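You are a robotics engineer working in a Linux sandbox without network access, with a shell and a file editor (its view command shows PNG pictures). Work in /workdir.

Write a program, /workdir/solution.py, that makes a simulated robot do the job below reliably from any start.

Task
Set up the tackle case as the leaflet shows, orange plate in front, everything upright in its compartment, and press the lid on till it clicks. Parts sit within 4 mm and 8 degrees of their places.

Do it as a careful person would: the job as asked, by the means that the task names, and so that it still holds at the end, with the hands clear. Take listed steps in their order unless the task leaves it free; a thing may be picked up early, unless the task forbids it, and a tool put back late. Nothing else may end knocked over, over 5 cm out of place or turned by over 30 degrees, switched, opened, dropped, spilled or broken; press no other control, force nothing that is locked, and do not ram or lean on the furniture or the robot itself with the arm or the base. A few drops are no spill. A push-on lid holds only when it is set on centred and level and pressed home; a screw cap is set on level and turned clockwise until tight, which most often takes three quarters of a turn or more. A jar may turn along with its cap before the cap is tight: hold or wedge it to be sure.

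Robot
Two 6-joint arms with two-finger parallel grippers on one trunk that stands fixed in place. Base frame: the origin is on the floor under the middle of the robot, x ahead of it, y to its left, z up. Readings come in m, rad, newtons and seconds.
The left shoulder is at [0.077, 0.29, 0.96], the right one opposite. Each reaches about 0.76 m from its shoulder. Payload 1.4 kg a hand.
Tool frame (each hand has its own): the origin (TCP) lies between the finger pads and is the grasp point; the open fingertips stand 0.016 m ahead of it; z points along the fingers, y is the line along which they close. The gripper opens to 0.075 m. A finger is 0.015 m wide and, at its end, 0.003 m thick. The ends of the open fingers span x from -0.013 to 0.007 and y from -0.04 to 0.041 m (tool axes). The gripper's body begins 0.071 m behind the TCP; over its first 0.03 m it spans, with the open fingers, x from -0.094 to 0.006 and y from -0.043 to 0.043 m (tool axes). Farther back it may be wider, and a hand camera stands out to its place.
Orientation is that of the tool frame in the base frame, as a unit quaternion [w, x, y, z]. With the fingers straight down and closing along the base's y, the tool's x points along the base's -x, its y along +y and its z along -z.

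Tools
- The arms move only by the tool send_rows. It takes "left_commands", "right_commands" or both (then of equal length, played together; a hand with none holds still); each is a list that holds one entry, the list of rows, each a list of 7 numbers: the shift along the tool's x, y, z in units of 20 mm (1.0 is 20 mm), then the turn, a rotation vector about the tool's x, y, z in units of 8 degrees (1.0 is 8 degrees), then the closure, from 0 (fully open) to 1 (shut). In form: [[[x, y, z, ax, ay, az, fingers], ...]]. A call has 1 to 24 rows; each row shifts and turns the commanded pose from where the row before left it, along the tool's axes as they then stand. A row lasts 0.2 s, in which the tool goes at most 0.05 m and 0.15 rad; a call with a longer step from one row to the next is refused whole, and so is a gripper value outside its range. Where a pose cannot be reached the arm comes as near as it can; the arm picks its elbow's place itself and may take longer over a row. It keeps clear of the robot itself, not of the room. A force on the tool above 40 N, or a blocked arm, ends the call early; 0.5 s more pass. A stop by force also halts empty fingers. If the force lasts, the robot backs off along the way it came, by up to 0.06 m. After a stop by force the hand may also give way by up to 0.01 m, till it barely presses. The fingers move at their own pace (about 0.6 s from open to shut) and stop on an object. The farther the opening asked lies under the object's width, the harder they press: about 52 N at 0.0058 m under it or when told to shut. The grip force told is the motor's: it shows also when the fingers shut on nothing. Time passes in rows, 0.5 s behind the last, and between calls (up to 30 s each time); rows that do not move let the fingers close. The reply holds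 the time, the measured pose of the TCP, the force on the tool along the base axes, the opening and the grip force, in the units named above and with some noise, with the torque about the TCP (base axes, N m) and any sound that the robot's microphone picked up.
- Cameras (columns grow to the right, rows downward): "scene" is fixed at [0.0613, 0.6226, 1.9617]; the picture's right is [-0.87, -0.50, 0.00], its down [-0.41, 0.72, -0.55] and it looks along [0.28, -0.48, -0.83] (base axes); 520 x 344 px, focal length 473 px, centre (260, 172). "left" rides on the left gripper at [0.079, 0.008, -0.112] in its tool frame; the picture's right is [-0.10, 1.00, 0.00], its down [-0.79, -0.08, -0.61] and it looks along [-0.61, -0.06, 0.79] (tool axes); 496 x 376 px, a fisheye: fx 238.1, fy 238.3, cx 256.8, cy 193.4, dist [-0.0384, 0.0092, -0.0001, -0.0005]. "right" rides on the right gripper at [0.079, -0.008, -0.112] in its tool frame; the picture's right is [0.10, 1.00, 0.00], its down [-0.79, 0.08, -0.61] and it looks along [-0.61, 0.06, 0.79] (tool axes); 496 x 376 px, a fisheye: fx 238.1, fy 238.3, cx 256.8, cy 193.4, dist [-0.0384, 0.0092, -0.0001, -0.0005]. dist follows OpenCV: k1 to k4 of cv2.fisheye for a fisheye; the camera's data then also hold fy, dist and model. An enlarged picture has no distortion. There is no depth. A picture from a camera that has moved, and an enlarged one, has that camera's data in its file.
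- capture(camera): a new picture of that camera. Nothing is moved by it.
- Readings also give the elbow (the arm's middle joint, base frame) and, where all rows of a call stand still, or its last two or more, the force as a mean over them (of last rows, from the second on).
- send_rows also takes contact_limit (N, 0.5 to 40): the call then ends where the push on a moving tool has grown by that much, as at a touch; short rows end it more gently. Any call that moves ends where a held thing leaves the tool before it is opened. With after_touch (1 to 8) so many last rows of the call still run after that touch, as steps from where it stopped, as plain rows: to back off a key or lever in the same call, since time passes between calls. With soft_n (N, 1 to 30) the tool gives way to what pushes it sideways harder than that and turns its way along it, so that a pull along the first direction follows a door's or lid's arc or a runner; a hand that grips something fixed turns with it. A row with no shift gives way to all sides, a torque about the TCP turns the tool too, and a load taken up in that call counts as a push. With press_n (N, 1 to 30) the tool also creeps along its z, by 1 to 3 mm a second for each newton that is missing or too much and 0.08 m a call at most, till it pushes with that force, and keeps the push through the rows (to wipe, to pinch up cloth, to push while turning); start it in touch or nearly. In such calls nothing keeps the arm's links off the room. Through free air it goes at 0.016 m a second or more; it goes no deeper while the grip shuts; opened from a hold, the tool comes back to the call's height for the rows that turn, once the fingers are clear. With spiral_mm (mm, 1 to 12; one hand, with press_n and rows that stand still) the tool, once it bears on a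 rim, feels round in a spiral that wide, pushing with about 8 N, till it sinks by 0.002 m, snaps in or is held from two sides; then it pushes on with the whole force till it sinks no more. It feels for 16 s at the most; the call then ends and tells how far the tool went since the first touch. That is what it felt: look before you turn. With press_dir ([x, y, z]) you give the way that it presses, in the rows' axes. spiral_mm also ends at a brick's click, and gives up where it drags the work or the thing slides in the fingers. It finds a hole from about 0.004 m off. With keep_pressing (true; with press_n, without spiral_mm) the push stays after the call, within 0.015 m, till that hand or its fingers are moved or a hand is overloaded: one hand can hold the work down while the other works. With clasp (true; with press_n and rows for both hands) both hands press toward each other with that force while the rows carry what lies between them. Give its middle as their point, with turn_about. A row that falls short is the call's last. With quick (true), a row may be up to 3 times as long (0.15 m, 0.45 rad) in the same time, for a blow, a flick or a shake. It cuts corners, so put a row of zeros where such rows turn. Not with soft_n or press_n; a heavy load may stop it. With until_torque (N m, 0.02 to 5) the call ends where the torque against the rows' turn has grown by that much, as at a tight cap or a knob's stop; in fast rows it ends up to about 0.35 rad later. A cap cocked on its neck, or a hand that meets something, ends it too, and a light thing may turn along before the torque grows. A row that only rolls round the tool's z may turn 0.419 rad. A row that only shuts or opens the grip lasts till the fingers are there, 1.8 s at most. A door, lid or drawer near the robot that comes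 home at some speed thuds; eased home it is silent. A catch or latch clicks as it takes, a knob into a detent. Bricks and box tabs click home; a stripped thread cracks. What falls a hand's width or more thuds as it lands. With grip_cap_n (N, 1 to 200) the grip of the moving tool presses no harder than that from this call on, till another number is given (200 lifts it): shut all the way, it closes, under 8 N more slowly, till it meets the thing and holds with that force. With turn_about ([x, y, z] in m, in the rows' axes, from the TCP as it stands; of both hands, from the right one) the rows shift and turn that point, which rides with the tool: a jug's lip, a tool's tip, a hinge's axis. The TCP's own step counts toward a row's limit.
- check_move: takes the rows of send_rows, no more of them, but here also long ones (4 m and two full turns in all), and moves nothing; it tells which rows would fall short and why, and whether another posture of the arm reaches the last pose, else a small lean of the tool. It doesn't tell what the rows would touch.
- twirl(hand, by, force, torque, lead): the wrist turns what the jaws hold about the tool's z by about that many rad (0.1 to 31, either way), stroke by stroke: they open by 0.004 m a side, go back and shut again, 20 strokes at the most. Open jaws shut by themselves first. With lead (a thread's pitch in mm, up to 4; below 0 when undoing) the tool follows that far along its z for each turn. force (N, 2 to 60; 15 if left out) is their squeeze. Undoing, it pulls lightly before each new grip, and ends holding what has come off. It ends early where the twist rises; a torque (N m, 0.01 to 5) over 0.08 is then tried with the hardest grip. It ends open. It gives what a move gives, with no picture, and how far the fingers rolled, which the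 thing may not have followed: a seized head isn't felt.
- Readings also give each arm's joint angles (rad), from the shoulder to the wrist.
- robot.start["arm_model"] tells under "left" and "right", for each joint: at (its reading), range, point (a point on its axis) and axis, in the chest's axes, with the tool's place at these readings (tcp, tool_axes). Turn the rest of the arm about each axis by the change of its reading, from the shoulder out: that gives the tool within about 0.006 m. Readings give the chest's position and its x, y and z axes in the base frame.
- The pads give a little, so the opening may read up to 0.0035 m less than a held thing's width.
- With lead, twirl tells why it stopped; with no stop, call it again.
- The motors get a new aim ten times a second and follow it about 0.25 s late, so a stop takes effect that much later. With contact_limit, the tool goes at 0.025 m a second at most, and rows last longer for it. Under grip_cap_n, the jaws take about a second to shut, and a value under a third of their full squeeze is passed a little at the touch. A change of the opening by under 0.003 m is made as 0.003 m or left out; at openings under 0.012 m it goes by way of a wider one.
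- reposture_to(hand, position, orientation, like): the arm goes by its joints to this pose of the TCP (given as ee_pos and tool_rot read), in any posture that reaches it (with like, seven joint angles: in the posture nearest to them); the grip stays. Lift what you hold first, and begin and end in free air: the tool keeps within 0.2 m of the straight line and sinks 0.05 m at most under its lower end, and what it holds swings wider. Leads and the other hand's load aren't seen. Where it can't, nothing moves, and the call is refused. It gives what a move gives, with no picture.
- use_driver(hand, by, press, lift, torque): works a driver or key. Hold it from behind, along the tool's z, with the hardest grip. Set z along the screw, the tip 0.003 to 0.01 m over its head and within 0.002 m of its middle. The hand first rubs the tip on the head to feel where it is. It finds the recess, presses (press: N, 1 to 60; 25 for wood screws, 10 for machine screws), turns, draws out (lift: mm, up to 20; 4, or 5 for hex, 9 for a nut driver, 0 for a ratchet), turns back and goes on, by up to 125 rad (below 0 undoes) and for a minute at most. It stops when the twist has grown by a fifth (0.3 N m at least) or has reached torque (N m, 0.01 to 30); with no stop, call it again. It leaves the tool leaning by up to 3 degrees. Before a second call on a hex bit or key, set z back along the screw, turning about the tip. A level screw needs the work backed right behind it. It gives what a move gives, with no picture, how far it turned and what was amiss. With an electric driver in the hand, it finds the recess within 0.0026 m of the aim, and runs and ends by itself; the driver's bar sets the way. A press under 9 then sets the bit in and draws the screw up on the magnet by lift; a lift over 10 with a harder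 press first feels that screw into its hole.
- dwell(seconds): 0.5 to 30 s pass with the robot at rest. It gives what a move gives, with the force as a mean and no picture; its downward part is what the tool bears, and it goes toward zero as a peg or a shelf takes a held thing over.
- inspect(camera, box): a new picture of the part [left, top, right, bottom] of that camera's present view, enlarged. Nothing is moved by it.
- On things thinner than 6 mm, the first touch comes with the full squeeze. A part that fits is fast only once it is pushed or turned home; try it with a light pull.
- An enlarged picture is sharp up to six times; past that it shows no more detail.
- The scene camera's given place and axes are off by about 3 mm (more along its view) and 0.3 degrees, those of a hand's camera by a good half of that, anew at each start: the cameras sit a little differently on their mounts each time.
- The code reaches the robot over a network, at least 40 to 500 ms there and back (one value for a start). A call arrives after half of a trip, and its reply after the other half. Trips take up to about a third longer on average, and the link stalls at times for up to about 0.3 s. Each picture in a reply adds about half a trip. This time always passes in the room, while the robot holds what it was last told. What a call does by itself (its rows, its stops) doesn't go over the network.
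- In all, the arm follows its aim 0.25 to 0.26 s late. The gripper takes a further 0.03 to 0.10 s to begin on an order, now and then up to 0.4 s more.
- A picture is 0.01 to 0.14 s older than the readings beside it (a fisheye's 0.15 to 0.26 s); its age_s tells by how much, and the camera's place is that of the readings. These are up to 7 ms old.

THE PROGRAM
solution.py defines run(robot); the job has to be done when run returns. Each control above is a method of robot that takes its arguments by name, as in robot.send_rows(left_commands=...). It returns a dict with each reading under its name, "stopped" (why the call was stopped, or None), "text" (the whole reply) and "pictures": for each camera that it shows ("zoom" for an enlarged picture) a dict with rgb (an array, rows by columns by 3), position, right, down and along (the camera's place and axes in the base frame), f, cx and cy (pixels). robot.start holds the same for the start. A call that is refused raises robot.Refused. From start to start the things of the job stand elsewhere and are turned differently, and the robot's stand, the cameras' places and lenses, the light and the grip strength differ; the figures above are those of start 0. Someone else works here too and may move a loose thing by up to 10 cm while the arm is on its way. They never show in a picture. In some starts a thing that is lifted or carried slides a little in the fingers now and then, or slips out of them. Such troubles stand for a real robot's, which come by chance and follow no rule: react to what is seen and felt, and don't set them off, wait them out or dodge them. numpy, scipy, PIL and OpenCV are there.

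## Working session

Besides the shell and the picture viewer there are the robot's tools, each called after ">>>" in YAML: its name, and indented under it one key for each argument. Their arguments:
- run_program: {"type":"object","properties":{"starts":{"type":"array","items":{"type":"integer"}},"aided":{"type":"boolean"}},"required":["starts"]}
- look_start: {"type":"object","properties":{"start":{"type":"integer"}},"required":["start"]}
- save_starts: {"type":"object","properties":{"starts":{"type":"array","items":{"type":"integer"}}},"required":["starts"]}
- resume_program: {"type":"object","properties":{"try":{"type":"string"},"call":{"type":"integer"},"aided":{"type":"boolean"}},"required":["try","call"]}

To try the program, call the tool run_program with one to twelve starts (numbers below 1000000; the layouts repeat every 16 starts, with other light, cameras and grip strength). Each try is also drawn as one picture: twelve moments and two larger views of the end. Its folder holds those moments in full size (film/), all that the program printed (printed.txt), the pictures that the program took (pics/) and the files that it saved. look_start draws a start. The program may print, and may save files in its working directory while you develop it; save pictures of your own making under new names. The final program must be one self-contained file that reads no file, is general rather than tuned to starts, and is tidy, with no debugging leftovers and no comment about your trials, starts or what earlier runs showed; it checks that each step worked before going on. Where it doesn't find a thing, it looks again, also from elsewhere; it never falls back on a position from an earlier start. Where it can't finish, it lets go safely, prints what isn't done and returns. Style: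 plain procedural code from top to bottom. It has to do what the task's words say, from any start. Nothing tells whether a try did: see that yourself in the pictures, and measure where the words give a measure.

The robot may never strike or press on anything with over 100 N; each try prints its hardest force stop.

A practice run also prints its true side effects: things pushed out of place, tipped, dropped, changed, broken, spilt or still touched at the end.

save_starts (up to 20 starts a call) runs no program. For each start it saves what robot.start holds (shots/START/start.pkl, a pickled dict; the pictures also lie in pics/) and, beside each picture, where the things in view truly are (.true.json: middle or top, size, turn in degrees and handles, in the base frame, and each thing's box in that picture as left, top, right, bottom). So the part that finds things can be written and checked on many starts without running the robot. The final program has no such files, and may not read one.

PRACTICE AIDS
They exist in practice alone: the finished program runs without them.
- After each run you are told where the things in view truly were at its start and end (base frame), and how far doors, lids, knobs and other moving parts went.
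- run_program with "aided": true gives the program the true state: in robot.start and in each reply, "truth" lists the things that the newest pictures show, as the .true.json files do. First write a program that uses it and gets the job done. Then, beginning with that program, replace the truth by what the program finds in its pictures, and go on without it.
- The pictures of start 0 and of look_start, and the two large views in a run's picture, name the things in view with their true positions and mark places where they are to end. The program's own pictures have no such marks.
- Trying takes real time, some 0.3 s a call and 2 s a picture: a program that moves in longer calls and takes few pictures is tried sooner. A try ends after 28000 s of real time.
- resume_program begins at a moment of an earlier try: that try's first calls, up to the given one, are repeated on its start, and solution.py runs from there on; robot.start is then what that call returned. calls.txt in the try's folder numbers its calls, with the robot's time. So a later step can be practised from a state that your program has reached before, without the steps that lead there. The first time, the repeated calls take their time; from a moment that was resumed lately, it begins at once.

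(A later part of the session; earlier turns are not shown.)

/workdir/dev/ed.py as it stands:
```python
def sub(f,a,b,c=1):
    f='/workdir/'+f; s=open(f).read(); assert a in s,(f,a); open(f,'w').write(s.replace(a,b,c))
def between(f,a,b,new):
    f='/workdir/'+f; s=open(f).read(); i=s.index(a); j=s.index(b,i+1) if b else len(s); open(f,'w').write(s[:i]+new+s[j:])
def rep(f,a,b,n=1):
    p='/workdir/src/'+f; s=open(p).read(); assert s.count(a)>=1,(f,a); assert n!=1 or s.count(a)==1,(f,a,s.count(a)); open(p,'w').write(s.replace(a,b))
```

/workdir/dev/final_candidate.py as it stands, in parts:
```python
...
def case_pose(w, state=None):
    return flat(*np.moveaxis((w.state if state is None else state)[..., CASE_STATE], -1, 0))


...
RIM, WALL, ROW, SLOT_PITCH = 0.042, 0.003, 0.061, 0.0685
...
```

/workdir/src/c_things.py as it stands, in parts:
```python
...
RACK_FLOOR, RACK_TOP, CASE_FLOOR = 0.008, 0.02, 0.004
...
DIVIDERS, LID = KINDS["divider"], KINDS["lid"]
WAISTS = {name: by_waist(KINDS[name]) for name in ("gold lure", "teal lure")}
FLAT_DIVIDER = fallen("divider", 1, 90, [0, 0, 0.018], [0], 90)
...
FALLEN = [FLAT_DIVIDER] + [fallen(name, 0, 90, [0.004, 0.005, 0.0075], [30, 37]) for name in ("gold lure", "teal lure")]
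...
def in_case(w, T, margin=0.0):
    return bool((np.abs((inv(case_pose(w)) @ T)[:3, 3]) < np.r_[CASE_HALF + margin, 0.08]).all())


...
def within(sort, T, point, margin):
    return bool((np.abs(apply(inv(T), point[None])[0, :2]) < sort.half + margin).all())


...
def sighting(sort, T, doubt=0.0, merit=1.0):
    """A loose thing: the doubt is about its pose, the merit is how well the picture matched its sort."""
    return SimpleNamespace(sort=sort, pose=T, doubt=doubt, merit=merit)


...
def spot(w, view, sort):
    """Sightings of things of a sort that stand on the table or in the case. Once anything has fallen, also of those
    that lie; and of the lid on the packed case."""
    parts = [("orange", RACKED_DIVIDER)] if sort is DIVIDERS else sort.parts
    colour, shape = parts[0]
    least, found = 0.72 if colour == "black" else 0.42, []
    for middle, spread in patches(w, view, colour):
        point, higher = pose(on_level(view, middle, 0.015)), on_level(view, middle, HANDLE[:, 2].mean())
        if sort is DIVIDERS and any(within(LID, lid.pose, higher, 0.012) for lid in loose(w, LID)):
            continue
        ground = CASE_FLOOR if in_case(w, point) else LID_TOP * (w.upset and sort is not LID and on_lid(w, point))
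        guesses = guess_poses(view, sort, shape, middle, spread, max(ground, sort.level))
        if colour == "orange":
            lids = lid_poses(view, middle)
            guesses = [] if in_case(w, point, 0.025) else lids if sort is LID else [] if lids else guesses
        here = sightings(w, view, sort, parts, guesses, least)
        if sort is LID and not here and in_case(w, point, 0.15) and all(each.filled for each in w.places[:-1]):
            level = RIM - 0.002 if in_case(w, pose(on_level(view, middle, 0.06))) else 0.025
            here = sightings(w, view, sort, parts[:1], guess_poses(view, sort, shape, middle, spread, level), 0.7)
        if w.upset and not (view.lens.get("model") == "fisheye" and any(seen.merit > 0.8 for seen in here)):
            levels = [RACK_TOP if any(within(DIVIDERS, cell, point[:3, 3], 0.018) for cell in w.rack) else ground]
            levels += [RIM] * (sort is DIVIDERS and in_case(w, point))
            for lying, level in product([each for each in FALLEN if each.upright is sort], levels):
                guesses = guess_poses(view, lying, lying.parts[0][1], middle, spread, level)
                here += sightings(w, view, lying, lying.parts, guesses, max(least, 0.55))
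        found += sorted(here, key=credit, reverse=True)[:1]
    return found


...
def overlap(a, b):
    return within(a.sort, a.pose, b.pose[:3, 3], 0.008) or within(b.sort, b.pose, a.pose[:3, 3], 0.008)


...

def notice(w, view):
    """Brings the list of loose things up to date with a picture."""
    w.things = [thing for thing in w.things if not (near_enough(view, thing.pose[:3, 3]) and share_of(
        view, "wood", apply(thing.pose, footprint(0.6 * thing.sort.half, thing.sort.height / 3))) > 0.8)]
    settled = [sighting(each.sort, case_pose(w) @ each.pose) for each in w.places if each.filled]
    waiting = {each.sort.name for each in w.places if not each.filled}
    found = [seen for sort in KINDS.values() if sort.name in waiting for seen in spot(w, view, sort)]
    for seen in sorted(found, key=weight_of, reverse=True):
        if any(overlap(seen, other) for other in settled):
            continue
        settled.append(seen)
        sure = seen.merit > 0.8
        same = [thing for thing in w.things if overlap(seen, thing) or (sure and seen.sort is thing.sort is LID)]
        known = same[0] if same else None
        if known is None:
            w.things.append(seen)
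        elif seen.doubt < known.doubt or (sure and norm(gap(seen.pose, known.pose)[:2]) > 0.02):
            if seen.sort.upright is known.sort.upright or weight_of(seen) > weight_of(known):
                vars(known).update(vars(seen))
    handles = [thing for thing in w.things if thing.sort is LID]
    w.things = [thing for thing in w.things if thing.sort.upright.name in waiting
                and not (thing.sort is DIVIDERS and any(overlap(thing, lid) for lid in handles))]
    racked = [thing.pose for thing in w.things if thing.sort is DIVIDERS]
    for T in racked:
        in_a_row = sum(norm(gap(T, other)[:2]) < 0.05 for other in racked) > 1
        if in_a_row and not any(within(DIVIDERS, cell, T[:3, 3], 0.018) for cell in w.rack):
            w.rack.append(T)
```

```bash
cd /workdir; sed -n 420,840p src/e_work.py
```

```text
def doubtful(w, thing):
    """Once anything has fallen, a small part seen only from afar may lie otherwise than it seems."""
    return w.upset and thing.doubt > 0 and thing.sort not in (DIVIDERS, LID)


def look_closer(w, thing):
    """Finds out anew what a thing is and how it lies, from an enlarged picture."""
    point = thing.pose[:2, 3]
    w.upset |= w.restless > 0.8
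    arm = peer(w, point) if in_case(w, thing.pose) else overlook(w, point, 0.11, w.random.uniform(-0.3, 0.3))
    track_case(w, snap(w, arm))
    forget(w, thing)
    notice(w, snap(w, arm, thing.pose[:3, 3], thing.sort.half[0] + 0.03))
    look(w, arm)
    for each in w.things:
        each.doubt *= not overlap(each, thing)
    note("closer", [(each.sort.name, round(each.merit, 2)) for each in loose(w, thing.sort.upright)])


# ---------------------------------------------------------------- the case

def slide_case(w, stroke):
    """Grips a wall of the case and slides it along the stroke's route."""
    arm, start = stroke.arm, stroke.route[0]
    visit(w, arm, hovering(start @ stroke.hold))
    set_opening(w, arm, WALL_OPENING)
    notice(w, find_case(w, arm))
    if norm(gap(case_pose(w), start)[:2]) > 0.012 or blocking(w, stroke.route):
        return
    travel(w, arm, hovering(case_pose(w) @ stroke.hold))
    descend(w, arm, case_pose(w) @ stroke.hold, 0.022, 0)
    if 0.001 < squeeze(w, arm, 50) < 0.006:
        hold = inv(case_pose(w)) @ tool_pose(w, arm)
        glide(w, arm, *(stroke.route[1:] @ hold), pace=0.015, free=False)
        moved = tool_pose(w, arm) @ inv(hold)
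        w.state[CASE_STATE] = *moved[:2, 3], heading(moved)
    loosen_case(w, 0.005, 0.05)
    let_go(w, arm, WALL_OPENING)
    notice(w, find_case(w, arm))


def stand_case(w, goal=None):
    """Slides the case, clearing its way first, until its places are within reach and its plate is in front."""
    for _ in range(40):
        if goal is None or case_route(w, goal) is None:
            goal = best_stand(w)
            note("stand", w.state[CASE_STATE], goal is not None and np.r_[goal[:2, 3], heading(goal)])
        if goal is None:
            break
        if not apart(case_pose(w), goal, 0.008, 3 * DEG):
            w.stand = case_pose(w)
            return
        route = case_route(w, goal)
        things = blocking(w, route)
        if things:
            unknown = len(missing(w))
            careful(set_aside, w, things[w.random.integers(len(things))], swept(route))
            survey(w, TABLE_LOOKOUTS + MORE_LOOKOUTS, lambda: len(missing(w)) <= unknown)
            continue
        stroke = best_stroke(w, route)
        if stroke.cost == np.inf:
            break
        note("stroke", stroke.arm.hand, stroke.hold[:2, 3], len(stroke.route), len(route))
        slide_case(w, stroke)
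        note("case", w.state[CASE_STATE])
    raise Unfinished("the case could not be brought within reach")


def keep_stand(w):
    """Stands the case anew if it has been moved. Tells whether it had."""
    moved = apart(case_pose(w), w.stand, 0.025, 10 * DEG)
    if moved:
        note("MOVED", w.state[CASE_STATE])
        for arm in w.arms:
            arm.post = None
        survey(w, TABLE_LOOKOUTS)
        stand_case(w, w.stand)
    return moved


def arrive(w, arm, tool):
    """Brings a loaded hand over the case, to above the pose that tool() gives once the case has been seen."""
    visit(w, arm, above(arm, tool()))
    find_case(w, arm)
    if keep_stand(w):
        arrive(w, arm, tool)
    visit(w, arm, above(arm, tool()))


def set_up_case(w):
    """Finds the case and everything else, and stands the case within reach with its plate in front."""
    for arm in w.arms:
        calibrate(w, arm)
    if not plate_in_front(w, nearer(w, w.state[CASE_STATE])):
        w.state[CASE_STATE][2] += np.pi
    w.edge = table_edge(survey(w, TABLE_LOOKOUTS))
    w.things = [thing for thing in w.things if thing.pose[0, 3] > w.edge]
    survey(w, MORE_LOOKOUTS, lambda: not missing(w))
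    note("missing", [sort.name for sort in missing(w)], len(w.things), len(w.rack), w.edge)
    w.middle, w.back = case_pose(w)[1, 3], apply(case_pose(w), footprint(CASE_HALF))[:, 0].max() + 0.04
    stand_case(w)


# ---------------------------------------------------------------- dividers

def side_view(w, arm):
    """A tool pose at an end of the case, from which the camera sees the dividers' faces."""
    return case_pose(w) @ pose([0, 0.21 * arm.side, 0.235], attitude(-arm.side * np.pi / 2, 40 * DEG))


def watch_divider(w, arm):
    """Measures the held divider with the other hand's camera, which sees it from the side."""
    watcher = other(w, arm)
    track_case(w, snap(w, watcher))
    T = measure(w, watcher, DIVIDERS.parts, tool_pose(w, arm) @ arm.held.pose, [0.005, 0, 0.004, 0, 0.12, 0])
    if T is not None:
        note("watched", offset(inv(tool_pose(w, arm) @ arm.held.pose) @ T) * 1000)
        arm.held.pose = inv(tool_pose(w, arm)) @ T
    return T is not None


def seated(w, watcher, target):
    """Looks whether a slot holds its divider, and no higher than it should."""
    find_case(w, watcher)
    T = case_pose(w) @ target.pose
    view = snap(w, watcher, T[:3, 3] + [0, 0, 0.025], 0.045)
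    across = np.linspace(-0.018, 0.018, 9)
    face, over = [share_of(view, "orange", apply(T, grid(across, [-0.001 * watcher.side], heights)))
                  for heights in ([0.015, 0.025, 0.033], [0.039])]
    note("seated", face, over)
    return face > 0.7 and not over > 0.3


def review_slot(w, target):
    """Looks whether a divider has dropped into a slot. One that sticks out is listed as loose."""
    watcher = w.arms[0]
    visit(w, watcher, side_view(w, watcher))
    target.filled = seated(w, watcher, target)
    for height in () if target.filled else (0.03, 0.012):
        guess = raised(case_pose(w) @ target.pose, height)
        T = measure(w, watcher, DIVIDERS.parts, guess, [0.005, 0.001, 0.008, 0.03, 0.2, 0.02])
        if T is not None:
            w.things = [thing for thing in w.things if not within(DIVIDERS, T, thing.pose[:3, 3], 0.03)]
            w.things.append(sighting(DIVIDERS, T))
            break


def slot_in(w, plan, target):
    """Leads the held divider into its slot: near corner first, then against that wall until the far one drops.
    One that will not go in is put down, to be gripped anew. Tells whether it is seated."""
    arm, watcher = plan.arm, other(w, plan.arm)

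    def tool(back, height, tilt):
        slot = pose(target.pose[:3, 3] * [1, 1, 0] + [back, aside, height], about(1, -tilt * DEG))
        return case_pose(w) @ slot @ plan.turn @ inv(arm.held.pose)

    def astray():
        return (inv(case_pose(w) @ target.pose) @ tool_pose(w, arm) @ arm.held.pose)[1, 3]

    def sunk(depth):
        return RIM - (tool_pose(w, arm) @ arm.held.pose)[2, 3] > depth

    for back, aside in 0.001 * np.array([(0, 0), (0, 0), (-1, -1), (0, 1), (-2, 0), (1.5, 0), (0, -2), (0, 2)]):
        arrive(w, arm, lambda: tool(back, RIM, 3))
        watcher.post = side_view(w, watcher)
        step_back(w, watcher)
        descend(w, arm, tool(back, RIM, 3), 0.014, 0.01)
        track_case(w, snap(w, arm))
        watch_divider(w, arm)
        for _ in range(4):
            descend(w, arm, tool(back, RIM, 3), 0.007, 0.004)
            if abs(astray() - aside) < 0.001:
                break
        for step in ((back, RIM - 0.005, 3), (-0.003, RIM - 0.007, 2), (-0.002, RIM - 0.016, 0)):
            inch(w, arm, tool(*step), 0.0007, pace=0.004, free=False)
            note("slot", offset(inv(case_pose(w) @ target.pose) @ tool_pose(w, arm) @ arm.held.pose @ inv(plan.turn)) * 1000)
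            if sunk(0.008):
                break
        loosen_case(w, 0.001, 0.005)
        if sunk(0.008) and abs(astray()) < 0.003:
            glide(w, arm, tool(0, CASE_FLOOR - 0.01, 0), pace=0.008, free=False)
            glide(w, arm, tool(0, CASE_FLOOR, 0), pace=0.008, free=False)
            note("depth", astray() * 1000)
            if sunk(0.03) and abs(astray()) < 0.0028:
                let_go(w, arm, opening_for(DIVIDERS, 0.007))
                return seated(w, watcher, target)
    watcher.post = None
    step_back(w, watcher)
    put_down(w, arm)
    return False


# ---------------------------------------------------------------- the lid

def draw_in(w, lid):
    """Drags a lid that lies awkwardly far off a little nearer. Tells whether there was a way to."""
    arm, planned = nearer(w, lid.pose[:2, 3]), lid.pose
    pull = best_pull(w, arm, lid) if norm(planned[:2, 3] - arm.base[:2]) > 0.57 else None
    if pull is None:
        return False
    note("pull", planned[:2, 3], heading(planned), pull[0][:3, 3], pull[1][:3, 3], np.arccos(-pull[0][2, 2]) / DEG)
    visit(w, arm, hovering(pull[0]))
    set_opening(w, arm, FULL_OPENING)
    if still_there(w, arm, lid) and norm(gap(lid.pose, planned)[:2]) < 0.01:
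        shift = pose([*gap(lid.pose, planned)[:2], 0])
        set_opening(w, arm, 0)
        descend(w, arm, shift @ pull[0], 0.025, 0.012, 0)
        glide(w, arm, *raised(shift @ pull, -0.008), pace=0.008, free=False)
        note("pulled", gap(tool_pose(w, arm), shift @ pull[1])[:3] * 1000)
        let_go(w, arm, 0)
        set_opening(w, arm, FULL_OPENING)
        forget(w, lid)
    look(w, arm)
    return True


def press(w, arm, **push):
    """Pushes straight down for two seconds."""
    send(w, arm, [arm.aim], rest=10, grip_cap_n=50, press_dir=(-tool_pose(w, arm)[2, :3]).tolist(), **push)
    arm.aim, arm.in_step = arm.q, False


def press_on(w, plan, target):
    """Sets the held lid on, in a loose grip that lets it settle, presses it and eases off. Tells whether it clicked."""
    arm = plan.arm

    def tool(height):
        return raised(case_pose(w) @ target.pose @ plan.turn @ inv(arm.held.pose), height)

    visit(w, arm, above(arm, tool(0)))
    if not track_case(w, snap(w, arm)):
        step_back(w, arm)
        find_case(w, other(w, arm))
        keep_stand(w)
        visit(w, arm, above(arm, tool(0)))
    check_grip(w, arm)
    descend(w, arm, tool(0), 0.028, 0.022)
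    track_case(w, snap(w, arm))
    for _ in range(5):
        descend(w, arm, tool(0), 0.018, 0.014)
        miss = gap(tool_pose(w, arm), tool(0))
        note("over", miss * 1000)
        if norm(miss[:2]) < 0.0014 and abs(miss[5]) < 0.01:
            break
    for height in (0.007, -0.001):
        inch(w, arm, tool(height), 0.0007, free=False, grip_cap_n=6)
        note("lid", gap(tool_pose(w, arm), tool(0)) * 1000)
    w.heard = ""
    for push in ({"press_n": 18}, {"press_n": 30}, {"press_n": 30, "spiral_mm": 5}):
        if "snap" not in w.heard:
            press(w, arm, **push)
            note("pressed", gap(tool_pose(w, arm), tool(0)) * 1000)
    press(w, arm, press_n=1)
    loosen_case(w, 0.001, 0.005)
    left = tool_pose(w, arm) @ arm.held.pose
    w.things.append(sighting(LID, flat(*left[:2, 3], heading(left), RIM - 0.002)))
    let_go(w, arm, opening_for(LID, 0.01))
    return "snap" in w.heard


# ---------------------------------------------------------------- packing

def in_place(w, target, allowed):
    """Looks whether a place holds its part; in doubt, a second time from elsewhere."""
    misses, point = [], (case_pose(w) @ target.pose)[:2, 3]
    for height, aside, share in ((0.12, 0, 0.8), (0.1, 0.3, 1)):
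        arm = overlook(w, point, height, aside)
        find_case(w, arm)
        T = measure(w, arm, target.sort.parts, case_pose(w) @ target.pose, leeway(target.sort, target.pose, 0.003))
        if T is not None:
            misses.append(offset(inv(case_pose(w) @ target.pose) @ T))
            note("in place", target.sort.name, misses[-1] * 1000, true_miss(target))
            miss = np.mean(misses, 0) / (share * allowed)
            if norm(miss[:2]) < 1 and abs(miss[2]) < 1.5 and abs(miss[5]) < 32:
                return True
    look(w, peer(w, point))
    return False


def careful(step, w, *details):
    """Does a step in which something is carried; if that slips, sees where it went."""
    try:
        step(w, *details)
    except Slipped as slip:
        after_slip(w, *slip.args)


def put_in(w, plan, target, allowed):
    """Carries out a plan for filling a place, and checks the outcome."""
    if not take(w, plan):
        return
    if target.sort is LID:
        target.filled = press_on(w, plan, target)
    elif target.sort is DIVIDERS:
        target.filled = slot_in(w, plan, target)
        w.upset |= not target.filled
    else:
        lay(w, plan.arm, lambda: case_pose(w) @ target.pose @ plan.turn)
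        target.filled = in_place(w, target, allowed)
    if not target.filled:
        look(w, plan.arm)


def hand_over(w, lying, target):
    """Picks a flat divider up by its ends and stands it in the air, where the other hand takes it by its faces.
    One whose ends are not free is first moved by its long edges."""
    def effort(plan):
        fingers = (plan.goal @ plan.hold)[:3, 2]
        taking = strain(w, other(w, plan.arm), raised(plan.goal @ lying.sort.rest @ grips(DIVIDERS)[0], 0.03))
        return plan.cost + taking.min() + 10 * fingers[1] * plan.arm.side + 20 * max(-fingers[2], 0)

    stands = flat(*grid([0.38, 0.45], [-0.06, 0.06], np.arange(0, 360, 20) * DEG).T, 0.17) @ inv(lying.sort.rest)
    plan = min(transfers(w, lying, stands), key=effort, default=None)
    note("handover", lying.pose[:3, 3], round(heading(lying.pose) / DEG), plan and (plan.arm.hand, round(effort(plan), 1), (plan.goal @ plan.hold)[:3, 2].round(2)))
    if plan is None or lying.pose[2, 3] > 0.01:
        lying.sort, lying.pose = CROSSWISE_DIVIDER, lying.pose @ lying.sort.rest @ inv(CROSSWISE_DIVIDER.rest)
        set_aside(w, lying, [])
        forget(w, lying)
        return
    if effort(plan) > 8 + w.restless:
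        return set_aside(w, lying, [], flat(0.45, 0, 0, 0.17) @ lying.sort.rightings[0])
    if take(w, plan):
        giver = plan.arm
        giver.post = plan.goal @ plan.hold
        visit(w, giver, giver.post)
        standing = sighting(DIVIDERS, tool_pose(w, giver) @ giver.held.pose @ lying.sort.rest)
        for _ in range(4):
            for onward in transfers(w, standing, [case_pose(w) @ target.pose] if giver.held else []):
                put_in(w, onward, target, 0)
        if giver.held:
            giver.post = None
            put_down(w, giver)
            look(w, giver)


def advance(w, target, attempt):
    """Takes one step towards filling a place: clears it, rights the part, brings it nearer, or puts it in."""
    goal, allowed = case_pose(w) @ target.pose, min(0.0027 + 0.0002 * attempt, 0.0035)
    strays = [thing for thing in w.things if thing.sort.upright is not target.sort and in_case(w, thing.pose)]
    if w.upset and strays:
        return look_closer(w, strays[0]) if doubtful(w, strays[0]) else set_aside(w, strays[0], [])
    if w.upset and attempt and target.sort is DIVIDERS:
        review_slot(w, target)
        if target.filled:
            return
    things = find(w, target.sort)
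    things = ([thing for thing in things if in_case(w, thing.pose)]
              or [thing for thing in things if thing.sort is target.sort] or things)
    props = touching(w, things[0].sort, things[0].pose)
    if props and attempt % 3 == 2:
        return set_aside(w, props[0], [])
    if doubtful(w, things[0]):
        return look_closer(w, things[0])
    if things[0].sort is FLAT_DIVIDER:
        return hand_over(w, things[0], target)
    if things[0].sort.rightings:
        return set_upright(w, things[0])
    limit = attempt + (5 if target.sort is LID else 16)
    plans = [plan for thing in things if thing.sort is target.sort for plan in transfers(w, thing, [goal])]
    plan = min((plan for plan in plans if plan.cost < limit), key=lambda plan: plan.cost, default=None)
    note("pack", target.sort.name, plan and (plan.arm.hand, plan.thing.pose[:2, 3].round(3), round(plan.cost, 1), round(np.arccos(-plan.hold[2, 2]) / DEG)))
    if plan is not None:
        return put_in(w, plan, target, allowed)
    if in_case(w, things[0].pose) and target.sort not in (DIVIDERS, LID):
        target.filled = in_place(w, target, 0.0035)
    if not target.filled:
        set_aside(w, things[0], [], goal)


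def pack(w, target):
    """Fills a place, in as many steps as it takes."""
    if target.sort is not DIVIDERS:
        for arm in w.arms:
            arm.post = None
    for attempt in range(24):
        keep_stand(w)
        w.restless = 0.3 * attempt
        careful(advance, w, target, attempt)
        if target.filled:
            w.things = [thing for thing in w.things if norm(gap(thing.pose, case_pose(w) @ target.pose)[:2]) > 0.015]
            checkpoint(w)
            return
    raise Unfinished(f"the {target.sort.name} could not be put in its place")


def fill_case(w):
    """Packs the parts in the leaflet's order. If anything has fallen, all are checked again before the lid goes on."""
    *parts, lid = w.places
    for review in (True, True, False):
        for target in parts:
            if not target.filled:
                pack(w, target)
        for target in parts:
            if review and w.upset and target.sort is not DIVIDERS:
                target.filled = False
                target.filled = in_place(w, target, 0.0037)
        if all(target.filled for target in parts):
            return pack(w, lid)


def run(robot):
    w = begin(robot)
    try:
        set_up_case(w)
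        checkpoint(w)
        fill_case(w)
    except (Unfinished, robot.Refused) as reason:
        print(f"Stopped: {reason}. Not in place:", ", ".join(each.sort.name for each in w.places if not each.filled))
    for arm in sorted(w.arms, key=lambda arm: not arm.held):
        try:
            if arm.held:
                careful(put_down, w, arm)
            arm.post = None
            step_back(w, arm)
        except (Unfinished, robot.Refused) as reason:
            print("The hand could not be cleared:", reason)
```

```bash
cd /workdir; cat src/d_plan.py
```

```text
# ---------------------------------------------------------------- room for the hand

TRAVEL_HEIGHT, RELEASE_GAP, WALL_OPENING = 0.062, 0.002, 0.02
RACK_CELL = (0.035, 0.019)
UNDERSIDE = np.array([[0.007, 0, -0.01], [0.007, 0, -0.04], [0.007, 0, -0.07], [0.05, 0, -0.108], [0.095, 0, -0.115]])


def prism(T, half, top, rounding=0.0):
    """An upright obstacle whose footprint is a box with rounded corners."""
    return [*T[:2, 3], heading(T), *half, rounding, top]


def prisms_of(sort, T):
    body = prism(T, sort.half, T[2, 3] + sort.height, sort.half[1] if not sort.symmetry else 0)
    return [body, prism(T, LID_HALF, T[2, 3] + LID_TOP)] if sort is LID else [body]


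def case_prisms(case, places):
    """The walls and ribs of the case at that pose, and what is in those places."""
    rows = ROW * np.arange(-1.5, 2)
    boxes = [(x, 0, WALL / 2, CASE_HALF[1]) for x in rows]
    boxes += [(0, side * (CASE_HALF[1] - WALL / 2), CASE_HALF[0], WALL / 2) for side in (-1, 1)]
    boxes += [(x, y, 0.0055, 0.004) for x, y in grid(rows, SLOT_PITCH * np.arange(-1, 2))]
    walls = [prism(case @ flat(x, y), half, RIM) for x, y, *half in boxes]
    return walls + [row for each in places for row in prisms_of(each.sort, case @ each.pose)]


def table_prisms(w, skip=None):
    """The rack and the loose things."""
    rack = [prism(T, RACK_CELL, RACK_TOP) for T in w.rack]
    return rack + [row for thing in w.things if thing is not skip for row in prisms_of(thing.sort, thing.pose)]


def obstacles(w, skip=None):
    return case_prisms(case_pose(w), [each for each in w.places if each.filled]) + table_prisms(w, skip)


def clearance(points, prisms):
    """Least distance of each set of points from the obstacles; below zero inside one."""
    least = np.full(points.shape[:-1], 0.06)
    low = points[..., 2] < RIM + 0.02
    near, found = points[low], least[low]
    for x, y, yaw, half_x, half_y, rounding, top in prisms:
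        beyond = np.abs((near[:, :2] - [x, y]) @ about(2, yaw)[:2, :2]) - [half_x - rounding, half_y - rounding]
        beside = norm(np.maximum(beyond, 0), axis=1) + np.minimum(np.maximum(*beyond.T), 0) - rounding
        found = np.minimum(found, np.maximum(beside, near[:, 2] - top))
    least[low] = found
    return least.min(-1)


def touching(w, sort, T):
    """The other small parts that a thing at pose T would touch, or nearly."""
    parts = [thing for thing in small_parts(w) if thing.pose is not T]
    points = apply(T, footprint(sort.extent))
    return [thing for thing in parts if clearance(points, prisms_of(thing.sort, thing.pose)) < 0.005]


def finger_points(width):
    """Points along the edges of the fingers and over their outer faces."""
    parts = hand_parts(width)
    edges = [np.linspace(part[:4], part[4:], 21) for part in parts[:2]]
    edges += [np.linspace(part[[0, 1, 2, 3]], part[[8, 9, 4, 5]], 13) for part in parts[2:4]]
    faces = [np.linspace(edge[::2, 1], edge[::2, 3], 10)[1:-1] for edge in edges]
    return np.vstack([each.reshape(-1, 3) for each in edges + faces])


def body_points():
    """Points over the front of the hand's body and round its camera."""
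    camera = hand_parts(0)[5].reshape(-1, 2, 3)[[3, 1, 0, 2]]
    ring = np.vstack([np.linspace(a, b, int(norm(b[0] - a[0]) / 0.008) + 2) for a, b in zip(camera, camera[1:])])
    return np.vstack([np.linspace(ring[:, 0], ring[:, 1], 6).reshape(-1, 3),
                      grid(np.linspace(-0.094, 0.007, 12), np.linspace(-0.045, 0.045, 11), [-0.068])])


def hovering(T, load=np.zeros((1, 3))):
    """Tool poses above T at which the hand and the points of its load pass over everything."""
    lowest = apply(T, np.vstack([*hand_parts(0.05), load]))[..., 2].min(-1)
    return pose(np.maximum(TRAVEL_HEIGHT - lowest, 0)[..., None] * [0, 0, 1]) @ T


def strain(w, arm, T):
    """How hard tool poses are for an arm: 0 at ease, infinite out of reach."""
    q = joints_for(w, arm, T)
    room = np.minimum(q - JOINT_LOW, JOINT_HIGH - q)
    cost = (np.maximum(1 - room / [0.2, 0.2, 0.42, 0.15, 0.25, 0.2], 0) ** 2) @ [3, 3, 6, 3, 3, 3]
    off_trunk = norm(apply(T, UNDERSIDE[-1:])[..., 0, :2], axis=-1) > 0.205
    return np.where((room.min(-1) > 0.02) & off_trunk, cost + 0.3 * q[..., 4] ** 2, np.inf)


def crowding(T, width, prisms):
    """How tight it is for the hand at tool poses T with that opening: 0 with room, infinite where it hits."""
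    fingers, body = apply(T, finger_points(width)), apply(T, body_points())
    lowest = np.minimum(fingers[..., 2].min(-1), body[..., 2].min(-1))
    room = np.min([clearance(fingers, prisms), clearance(body, prisms) - 0.005, 4 * lowest - 0.004], 0)
    return np.where(room > 0.0005, 4 * np.maximum(1 - room / 0.007, 0) ** 2, np.inf)


def awkwardness(w, arm, T, width, prisms):
    """The cost of coming straight down to tool poses T."""
    cost = np.maximum(strain(w, arm, T), strain(w, arm, hovering(T)))
    cost[cost < np.inf] += crowding(T[cost < np.inf], width, prisms)
    return cost


# ---------------------------------------------------------------- grasps

PAD = pose([0, 0, -0.008])


def grips(sort):
    """Poses of the tool in a thing's frame, and what each costs."""
    leans = np.r_[-42:61:4] if sort.rightings else np.r_[-20:41:10, 15, 25, 35, 45:61:3]
    shifts = {"divider": [0], "lid": [0, -0.015, -0.028]}.get(sort.name, [0] if sort.rightings else [0, -0.006, -0.011])
    rises = [0, 0.004] if sort.height > 0.02 else [0]
    yaw, lean, shift, rise = grid([0, 180] if sort.symmetry or sort.rightings else [0], leans, shifts, rises).T
    keep = (lean > 44) | ((shift == 0) & (rise == 0))
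    yaw, lean, shift, rise = yaw[keep], lean[keep], shift[keep], rise[keep]
    forth = 0.004 * sort.name.endswith("lure")
    poses = (flat(forth, 0, yaw * DEG) @ flat(shift, 0, 0, sort.grip_height + rise)
             @ pose([0, 0, 0], attitude(0, lean * DEG)) @ PAD)
    return poses, ((lean - 15) / 25) ** 2 - 300 * shift + 200 * rise


def slants(sort):
    """Turns of the tool about a thing that stands, which shutting the fingers undoes, and what each costs."""
    if not sort.symmetry:
        return flat(0, 0, np.arange(0, 360, 15) * DEG), np.zeros(24)
    twists, tips = {"divider": ([0], [0]), "lid": ([0, -8, 8], np.r_[-32:33:8])}.get(
        sort.name, ([0, -12, 12], [0]) if sort.rightings else (np.r_[-45:46:15], [0, -10, 10]))
    twist, tip = grid(twists, tips).T
    pivot = pose([0, 0, sort.grip_height - 0.008])
    lift = pose(np.abs(tip)[:, None] * [0, 0, 0.00015])
    return (lift @ flat(0, 0, twist * DEG) @ pivot @ pose([0, 0, 0], about(0, tip * DEG)) @ inv(pivot),
            (twist / 15) ** 2 + np.abs(tip) / 6)


def opening_for(sort, gap_each_side, twist=0.0):
    across = (2 * sort.half[1] + 0.022 * abs(np.sin(twist))) / abs(np.cos(twist)) if sort.symmetry else 2 * sort.half[1]
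    return min(across + 2 * gap_each_side, FULL_OPENING)


def taking_costs(w, arm, thing, prisms):
    """Tool poses, openings and costs for taking a thing, by slant and grip. Beside a part in the case
    only the fingertips need room: the tapered fingers then ease it away from the wall."""
    sort, (turns, turn_cost), (holds, hold_cost) = thing.sort, slants(thing.sort), grips(thing.sort)
    poses = thing.pose @ turns[:, None] @ holds
    spare, short = np.interp(w.restless, [1, 3], [0.008, 0.003]), 0
    if in_case(w, thing.pose) and sort is not LID:
        spare, short = (0.002 if sort.half[1] > 0.015 else 0.003), 0.009
    widths = np.array([opening_for(sort, spare, heading(turn)) for turn in turns])
    costs = np.zeros(poses.shape[:2])
    for width in set(widths):
        some = raised(poses[widths == width], short)
        between = apply(some, grid([-0.005, 0.006], np.linspace(-width, width, 25) / 2, [0.016]))
        alone = clearance(between, prisms) > 0
        costs[widths == width] = np.where(alone, awkwardness(w, arm, some, width, prisms), np.inf)
    return poses, widths, costs + turn_cost[:, None] + hold_cost


def lays(sort):
    """Turns with which a thing may be set down, and what each costs. A lure may be tipped: it rocks upright."""
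    yaws = [0] if sort.rightings else np.arange(0, 2 * np.pi, sort.symmetry or 15 * DEG)
    yaw, tip = grid(yaws, [0, -7, 7] if sort.name.endswith("lure") else [0]).T
    return flat(0, 0, yaw, 0.00012 * np.abs(tip)) @ pose([0, 0, 0], about(0, tip * DEG)), np.abs(tip)[:, None] / 3


def laying_poses(sort, T):
    """Tool poses for laying a thing at T, by turn and grip."""
    return T @ lays(sort)[0][:, None] @ grips(sort)[0]


def packing_costs(sort):
    """What each grip costs for laying a part in the case, where leaning fingers lack room and spoil the view."""
    lean = np.arccos(-grips(sort)[0][:, 2, 2]) / DEG
    if sort is DIVIDERS:
        return 0 * lean
    return np.where(lean > 36, np.inf, np.maximum(0.6 * (lean - 25) if sort is LID else 0.1 * (lean - 20), 0))


def laying_costs(w, arm, sort, goal, prisms, some):
    """The costs of laying a thing at a goal, by turn and grip; only some grips are weighed. A stretched arm
    aims badly, so a small part is rather passed on to the other one."""
    poses = laying_poses(sort, goal)
    costs = lays(sort)[1] + np.where(some, packing_costs(sort) if in_case(w, goal) else 0 * grips(sort)[1], np.inf)
    some = costs[0] < np.inf
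    if some.any():
        costs[:, some] += awkwardness(w, arm, poses[:, some], opening_for(sort, RELEASE_GAP), prisms)
        stretch = np.maximum(0.62 - joints_for(w, arm, hovering(poses[:, some]))[..., 2], 0)
        costs[:, some] += 100 * stretch * (sort not in (DIVIDERS, LID))
    return costs


def free_arms(w):
    return [arm for arm in w.arms if not arm.held]


def fetching_costs(w, arm, sort):
    """What each grip costs for getting hold of a sort of thing. Small parts can be set down on the way and
    taken anew, the lid only by the same hand, dividers not at all."""
    things, anew = [thing for thing in w.things if thing.sort is sort], grips(sort)[1] + 2
    if not things:
        return anew
    direct = max((taking_costs(w, arm, thing, [])[2].min(0) for thing in things), key=np.min)
    same_side = things[0].pose[1, 3] * arm.side > 0
    if sort is DIVIDERS or (sort is LID and not same_side):
        return direct
    return np.minimum(direct, anew + 5 * (not same_side))


def transfers(w, thing, goals):
    """For each goal that a thing can be brought to in one grip, the easiest way to do so."""
    prisms, holds = obstacles(w, thing), grips(thing.sort)[0]
    takings = [(arm, *taking_costs(w, arm, thing, prisms)) for arm in free_arms(w)]
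    for goal in goals:
        poses, plans = laying_poses(thing.sort, goal), []
        for arm, takes, widths, taking in takings:
            taking = taking + w.restless * w.random.random(taking.shape)
            laying = laying_costs(w, arm, thing.sort, goal, prisms, taking.min(0) < np.inf)
            grip = np.argmin(taking.min(0) + laying.min(0))
            slant, turn = taking[:, grip].argmin(), laying[:, grip].argmin()
            plans.append(SimpleNamespace(
                thing=thing, sort=thing.sort, goal=goal, arm=arm, cost=taking[slant, grip] + laying[turn, grip],
                approach=inv(thing.pose) @ takes[slant, grip], width=widths[slant], hold=holds[grip],
                turn=inv(goal) @ poses[turn, grip] @ inv(holds[grip])))
        if min(plan.cost for plan in plans) < np.inf:
            yield min(plans, key=lambda plan: plan.cost)


def free_spots(w, thing, zone):
    """Poses on the table at which a thing would stand clear of the others and of a zone, and what each costs."""
    yaws = np.arange(0, 2 * np.pi if thing.sort.rightings else thing.sort.symmetry or 0.01, 45 * DEG)
    spots = flat(*grid(np.arange(0.3, 0.68, 0.03), w.middle + np.arange(-0.6, 0.61, 0.03), yaws).T)
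    points = apply(spots, footprint(thing.sort.extent))
    room = clearance(points, table_prisms(w, thing) + swept([case_pose(w)]) + zone)
    costs = 3 * norm(spots[:, :2, 3] - thing.pose[:2, 3], axis=1) + 6 * np.abs(spots[:, 0, 3] - 0.4) - 20 * room
    free = (room > (0.012 if thing.sort is LID else 0.025)) & (points[..., 0].min(1) > w.edge + 0.025)
    free &= points[..., 0].max(1) < w.back - 0.05 * (thing.sort is not LID)
    return spots[free], costs[free]


def reaching_costs(w, sort, spots, turn):
    """What it costs to lay a thing on spots of the table, turned so: by arm, spot and grip."""
    poses = laying_poses(sort, (spots @ turn)[:, None, None])
    reach = np.array([strain(w, arm, raised(poses, 0.06)) for arm in w.arms])
    some = reach.min(0) < np.inf
    reach[:, some] += np.where(clearance(apply(poses[some], UNDERSIDE), swept([case_pose(w)])) > 0.003, 0, np.inf)
    reach += crowding(laying_poses(sort, turn), opening_for(sort, RELEASE_GAP), []) + lays(sort)[1]
    return reach.min(2) + grips(sort)[1]


def detour(w, thing, zone, onward, turn=np.eye(4)):
    """The best way to lay a thing, turned so, on a free spot outside a zone, from which it could go on to the
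    onward pose; or None."""
    sort, prisms, (spots, costs) = thing.sort, obstacles(w, thing), free_spots(w, thing, zone)
    if not len(spots):
        return None
    reach, spots = reaching_costs(w, sort, spots, turn), spots @ turn
    taking = np.array([taking_costs(w, arm, thing, prisms)[2].min(0) for arm in w.arms])
    if onward is not None:
        laying = np.array([laying_costs(w, arm, sort, onward, prisms, True).min(0) for arm in w.arms])
        remaining = (reach + laying[:, None]).min((0, 2))
        relaying = 6 + (reach + remaining[:, None]).min(1)
        remaining = np.minimum(remaining, (reach + relaying[:, None]).min((0, 2)))
        costs += np.minimum(remaining, 40 + 50 * norm(spots[:, :2, 3] - onward[:2, 3], axis=1))
    for T in [thing.pose] + [T for each, T in w.tried if each is sort and onward is not None]:
        costs += 10 * ~apart(spots, T, 0.04, 0.3)
    ranks = costs + (reach + taking[:, None]).min((0, 2))
    order = [k for k in np.argsort(ranks)[:40] if ranks[k] < np.inf]
    plans = list(islice(transfers(w, thing, spots[order]), 8))
    return min(plans, key=lambda plan: plan.cost + costs[np.all(spots == plan.goal, (1, 2))][0], default=None)


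def best_pull(w, arm, lid):
    """Tool poses before and after the longest free pull on the lid's handle, towards the arm; or None.
    The shut fingers reach over the handle and hook its far edge."""
    out = lid.pose[:2, 3] - arm.base[:2]
    radial, prisms = flat(*lid.pose[:2, 3], np.arctan2(out[1], out[0])), obstacles(w, lid)
    along, overhang, lean = grid([-0.028, 0, 0.028], [0.018, 0.012, 0.008], np.arange(30, 63, 2) * DEG).T
    across = 1 / np.abs((inv(lid.pose) @ radial)[:2, 0] / LID.half).max()
    tips = apply(lid.pose, np.outer(along, [1, 0, 0])) + np.outer(across + overhang, radial[:3, 0])
    tips[:, 2] = LID.height - 0.002 - np.minimum(overhang / np.tan(lean), 0.012)
    hooks = pose(tips, attitude(heading(radial), lean)) @ pose([-0.007, 0, -0.016])
    for length in np.arange(0.06, 0.01, -0.01):
        pull = pose(-length * radial[:3, 0])
        costs = awkwardness(w, arm, hooks, 0, prisms) + crowding(pull @ hooks, 0, prisms)
        costs += 8 * lean + 20 * np.abs(along) - 250 * overhang
        if costs.min() < np.inf and clearance(apply(pull @ lid.pose, footprint(LID_HALF)), prisms) > 0.008:
            return np.array([hooks[costs.argmin()], pull @ hooks[costs.argmin()]])
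    return None


# ---------------------------------------------------------------- where the case should stand

def stand_costs(w, stands):
    """For poses of the case, what it costs to fill its places and to reach past it for the things.
    The hardest steps count most."""
    total = np.zeros(len(stands))
    for index, each in enumerate(w.places):
        if each.filled:
            continue
        poses = laying_poses(each.sort, each.pose)
        inside = crowding(poses, opening_for(each.sort, RELEASE_GAP), case_prisms(np.eye(4), w.places[:index]))
        inside += packing_costs(each.sort) + lays(each.sort)[1]
        alive, options = total < np.inf, []
        for arm in w.arms:
            cost = inside - inside.min() + fetching_costs(w, arm, each.sort)
            some = cost < min(cost.min() + 7, 12)
            options.append(strain(w, arm, stands[alive, None] @ raised(hovering(poses[some]), 0.01)) + cost[some])
        total[alive] += np.hstack(options).min(1, initial=np.inf) ** 3
    for thing in w.things:
        poses, _, cost = min((taking_costs(w, arm, thing, []) for arm in w.arms), key=lambda each: each[2].min())
        extra = np.full(len(stands), 25.0)
        for k in np.argsort(cost, None)[:12 * (cost.min() < np.inf)]:
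            points = apply(poses.reshape(-1, 4, 4)[k], body_points())
            hits = (np.abs(apply(inv(stands), points[points[:, 2] < RIM + 0.008]))[..., :2] < CASE_HALF + 0.02).all(2)
            extra = np.minimum(extra, np.where(hits.any(1), np.inf, cost.flat[k] - cost.min()))
        total += extra ** 3
    return total ** (1 / 3)


def case_route(w, goal):
    """Poses of the case on its way past rack and lid: straight if it can, else sideways first; or None.
    A wide turn is made on arrival, a slight one as it goes."""
    start, share = case_pose(w), np.linspace(0, 1, 11)
    turn = wrap(heading(goal) - heading(start))
    fixed = [prism(T, RACK_CELL, 1) for T in w.rack] + [prism(thing.pose, LID_HALF, 1) for thing in loose(w, LID)]
    for haste in (1, 2, 5):
        points = start[:2, 3] + np.c_[share, np.minimum(haste * share, 1)] * (goal - start)[:2, 3]
        route = flat(*points.T, heading(start) + share * turn * (abs(turn) < 45 * DEG))
        if abs(turn) >= 45 * DEG:
            route = np.concatenate([route, route[-1] @ flat(0, 0, np.linspace(0, turn, 19)[1:])])
        outline = apply(route, footprint(CASE_HALF))
        room = clearance(outline, fixed)
        if room.min() >= min(room[0], 0.008) and outline[..., 0].max() < max(w.back, outline[0, :, 0].max() + 0.002):
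            return route
    return None


def swept(route):
    return [prism(T, CASE_HALF + 0.003, RIM) for T in route]


def blocking(w, route):
    """The small parts that the case would come close to on a route."""
    parts = [thing for thing in small_parts(w) if not in_case(w, thing.pose)]
    spots = [apply(thing.pose, footprint(thing.sort.half)) for thing in parts]
    return [thing for thing, points in zip(parts, spots)
            if clearance(points, swept(route)) < min(0.012, clearance(points, swept(route[:1])) - 0.002)]


def best_stand(w):
    """Where the case should stand, plate in front, for all its places to be within easy reach; or None."""
    case, nearest = case_pose(w), w.edge + CASE_HALF[0] + 0.005
    xs = np.arange(max(nearest - 0.015, 0.43), 0.54, 0.015)
    stands = flat(*grid(xs, np.arange(-0.16, 0.17, 0.015), np.array([-8, 0, 8]) * DEG).T)
    stands = np.concatenate([case[None], stands]) if abs(wrap(heading(case))) < 12 * DEG else stands
    costs = stand_costs(w, stands) + 35 * wrap(heading(stands)) ** 2 + 100 * np.maximum(nearest - stands[:, 0, 3], 0)
    costs += 3 * norm(stands[:, :2, 3] - case[:2, 3], axis=1) + 1.5 * np.any(stands != case, axis=(1, 2))
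    best, least = None, np.inf
    for k in np.argsort(costs):
        if costs[k] >= least:
            break
        route = case_route(w, stands[k])
        if route is not None:
            cost = costs[k] + 0.4 * len(blocking(w, route)) * np.any(stands[k] != case)
            best, least = (stands[k], cost) if cost < least else (best, least)
    return best


def best_stroke(w, route):
    """The arm and the grip on a wall that slide the case farthest along a route, and the poses that it covers."""
    long_walls = grid(ROW * np.arange(-1.5, 2), SLOT_PITCH * np.arange(-1.5, 2), [-90, 90], np.r_[-10:46:9])
    end_walls = grid(ROW * np.arange(-1, 2), np.array([-1, 1]) * (CASE_HALF[1] - WALL / 2), [0, 180], np.r_[-10:46:9])
    x, y, yaw, lean = np.vstack([long_walls, end_walls]).T
    holds = flat(x, y, yaw * DEG, RIM - 0.008) @ pose([0, 0, 0], attitude(0, lean * DEG)) @ PAD
    best = SimpleNamespace(cost=np.inf)
    for arm in free_arms(w):
        strains = np.array([strain(w, arm, raised(T @ holds, 0.02)) for T in route])
        strains[0] = awkwardness(w, arm, route[0] @ holds, WALL_OPENING, obstacles(w))
        strains = np.maximum.accumulate(strains) + 20 * np.hypot(x, y) + ((lean - 10) / 25) ** 2
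        costs = strains[1:] + np.linspace(15, 0, len(route))[1:, None]
        steps, grip = np.unravel_index(costs.argmin(), costs.shape)
        if costs.min() < best.cost:
            best = SimpleNamespace(cost=costs.min(), arm=arm, hold=holds[grip], route=route[:steps + 2])
    return best
```

```bash
cd /workdir/dev; cp -r ../src ../src_ctx13; python3 - <<'E'
from ed import *
rep('c_things.py','''def notice(w, view):
    """Brings the list of loose things up to date with a picture."""''','''def is_packed(w, seen):
    """Whether a sighting merely shows what is packed there. If it surely shows an intruder, that place is open again."""
    for each in w.places:
        if each.filled and overlap(seen, sighting(each.sort, case_pose(w) @ each.pose)):
            if any(colour == seen.sort.parts[0][0] for colour, _ in each.sort.parts):
                return True
            if each.sort is not DIVIDERS:
                each.filled = not (w.upset and seen.merit > 0.8)
                return each.filled
    return False


def notice(w, view):
    """Brings the list of loose things up to date with a picture."""''')
rep('c_things.py','''    settled = [sighting(each.sort, case_pose(w) @ each.pose) for each in w.places if each.filled]
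    waiting = {each.sort.name for each in w.places if not each.filled}
''','''    waiting, settled = {each.sort.name for each in w.places if not each.filled}, []
''')
rep('c_things.py','''        if any(overlap(seen, other) for other in settled):
            continue
''','''        if any(overlap(seen, other) for other in settled) or is_packed(w, seen):
            continue
''')
rep('c_things.py','''            levels += [RIM] * (sort is DIVIDERS and in_case(w, point))
            for lying, level in product([each for each in FALLEN if each.upright is sort], levels):
''','''            options = list(product([each for each in FALLEN if each.upright is sort], levels))
            if (sort is DIVIDERS or sort.name in WAISTS) and in_case(w, point, 0.01):
                options.append((FLAT_DIVIDER if sort is DIVIDERS else sort, RIM))
            for lying, level in options:
''')
rep('c_things.py','''levels = [RACK_TOP if any(within(DIVIDERS, cell, point[:3, 3], 0.018) for cell in w.rack) else ground]
            options = list(product([each for each in FALLEN if each.upright is sort], levels))''','''level = RACK_TOP if any(within(DIVIDERS, cell, point[:3, 3], 0.018) for cell in w.rack) else ground
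            options = [(each, level) for each in FALLEN if each.upright is sort]''')
E
grep -n "product" ../src/*.py; cat mid.py; cat x_one.py; cat x_inj.py
```

```text
../src/a_base.py:6:from itertools import islice, product
# mid.py run start call [code] -> solution.py resuming in the middle of a step (world from the last checkpoint + log)
from lib import *; import os
n,s,c=sys.argv[1:4]; c=int(c); d=rundir(n,s); st,log=load(n,s)
ck=max(k for k in (int(f.split('ck')[-1][:-4]) for f in glob.glob(d+'/ck*.pkl')) if k<=c)
p=max(i for i in pics(log) if i<c); e=log[p]
pickle.dump(dict(state=log[c][3]['state'] if c<len(log) else log[-1][3]['state'],spread=e[3]['spread'],world=pickle.loads(e[2]['world']),arms=log[c-1][3]['arms']),open(f'{d}/mid{c}.pk','wb'))
open('/tmp/xres.py','w').write(f'''
def exp(robot):
    w=restore(robot,{d+f'/ck{ck}.pkl'!r}); robot.base={c}; m=pickle.load(open({d+f'/mid{c}.pk'!r},'rb'))
    w.state,w.spread=m['state'],m['spread']
    for a,x in zip(w.arms,m['arms']): a.__dict__.update(x); a.in_step=False; a.held=a.post=None
    w.things=[sighting(ALL[n],T,1e-3,.9) for n,T in m['world']['things']]
    take_readings(w,robot.start)
    for a in w.arms: a.aim=a.q
    left,right=w.arms
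    {sys.argv[4] if len(sys.argv)>4 else 'pass'}
    globals()['begin']=lambda r:w; globals()['set_up_case']=lambda w:None; _run(robot)
''')
os.system('/workdir/dev/mk.sh /tmp/xres.py '+' '.join(sys.argv[5:]))
_pack=pack
def pack(w,t):
    _pack(w,t); raise Unfinished('test over')

INJ=SimpleNamespace(rng=None,held=None,when=-1,count=0,seen=set())
def _send_rows(s,**k):
    f=Tap.__getattr__(s,'send_rows'); w=s.w
    if INJ.rng is None: INJ.rng=np.random.default_rng(int(1e4*abs(sum(s.start['left_ft_force'])+sum(s.start['right_joint angles']))))
    hand='left' if 'left_commands' in k else 'right'; arm=w.arms[hand=='right']; key=hand+'_commands'
    if arm.held and any(n in arm.held.sort.name for n in INJ_SORTS) and 'press_n' not in k and 'grip_cap_n' not in k:
        if INJ.held is not arm.held:
            INJ.held=arm.held; INJ.count=0; name=arm.held.sort.upright.name
            INJ.when=INJ.rng.choice([1,2,2,2,2,3,3,4]) if INJ.rng.random()<(0.1 if name in INJ.seen else INJ_P) else -1
            if INJ.when>0: INJ.seen.add(name)
        INJ.count+=1
        if INJ.count==INJ.when:
            rows=[list(r) for r in k[key][0]]; n=int(INJ.rng.integers(0,max(len(rows)-2,1))) if INJ.count>1 else len(rows)-2
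            rows=(rows+[[0]*6+[1]]*2)[:n+2]
            for r in rows[n:]: r[6]=1-(arm.width+0.004)/FULL_OPENING
            note('INJECT',arm.held.sort.name,INJ.count,n)
            f(**{**k,key:[rows[:24]]}); r=dict(f(**{key:[[[0]*6+[1]]*4]})); r['stopped']='injected'; return r
    return f(**k)
Tap.send_rows=_send_rows
INJ_SORTS,INJ_P=('lure','weight','lid'),0.75
```

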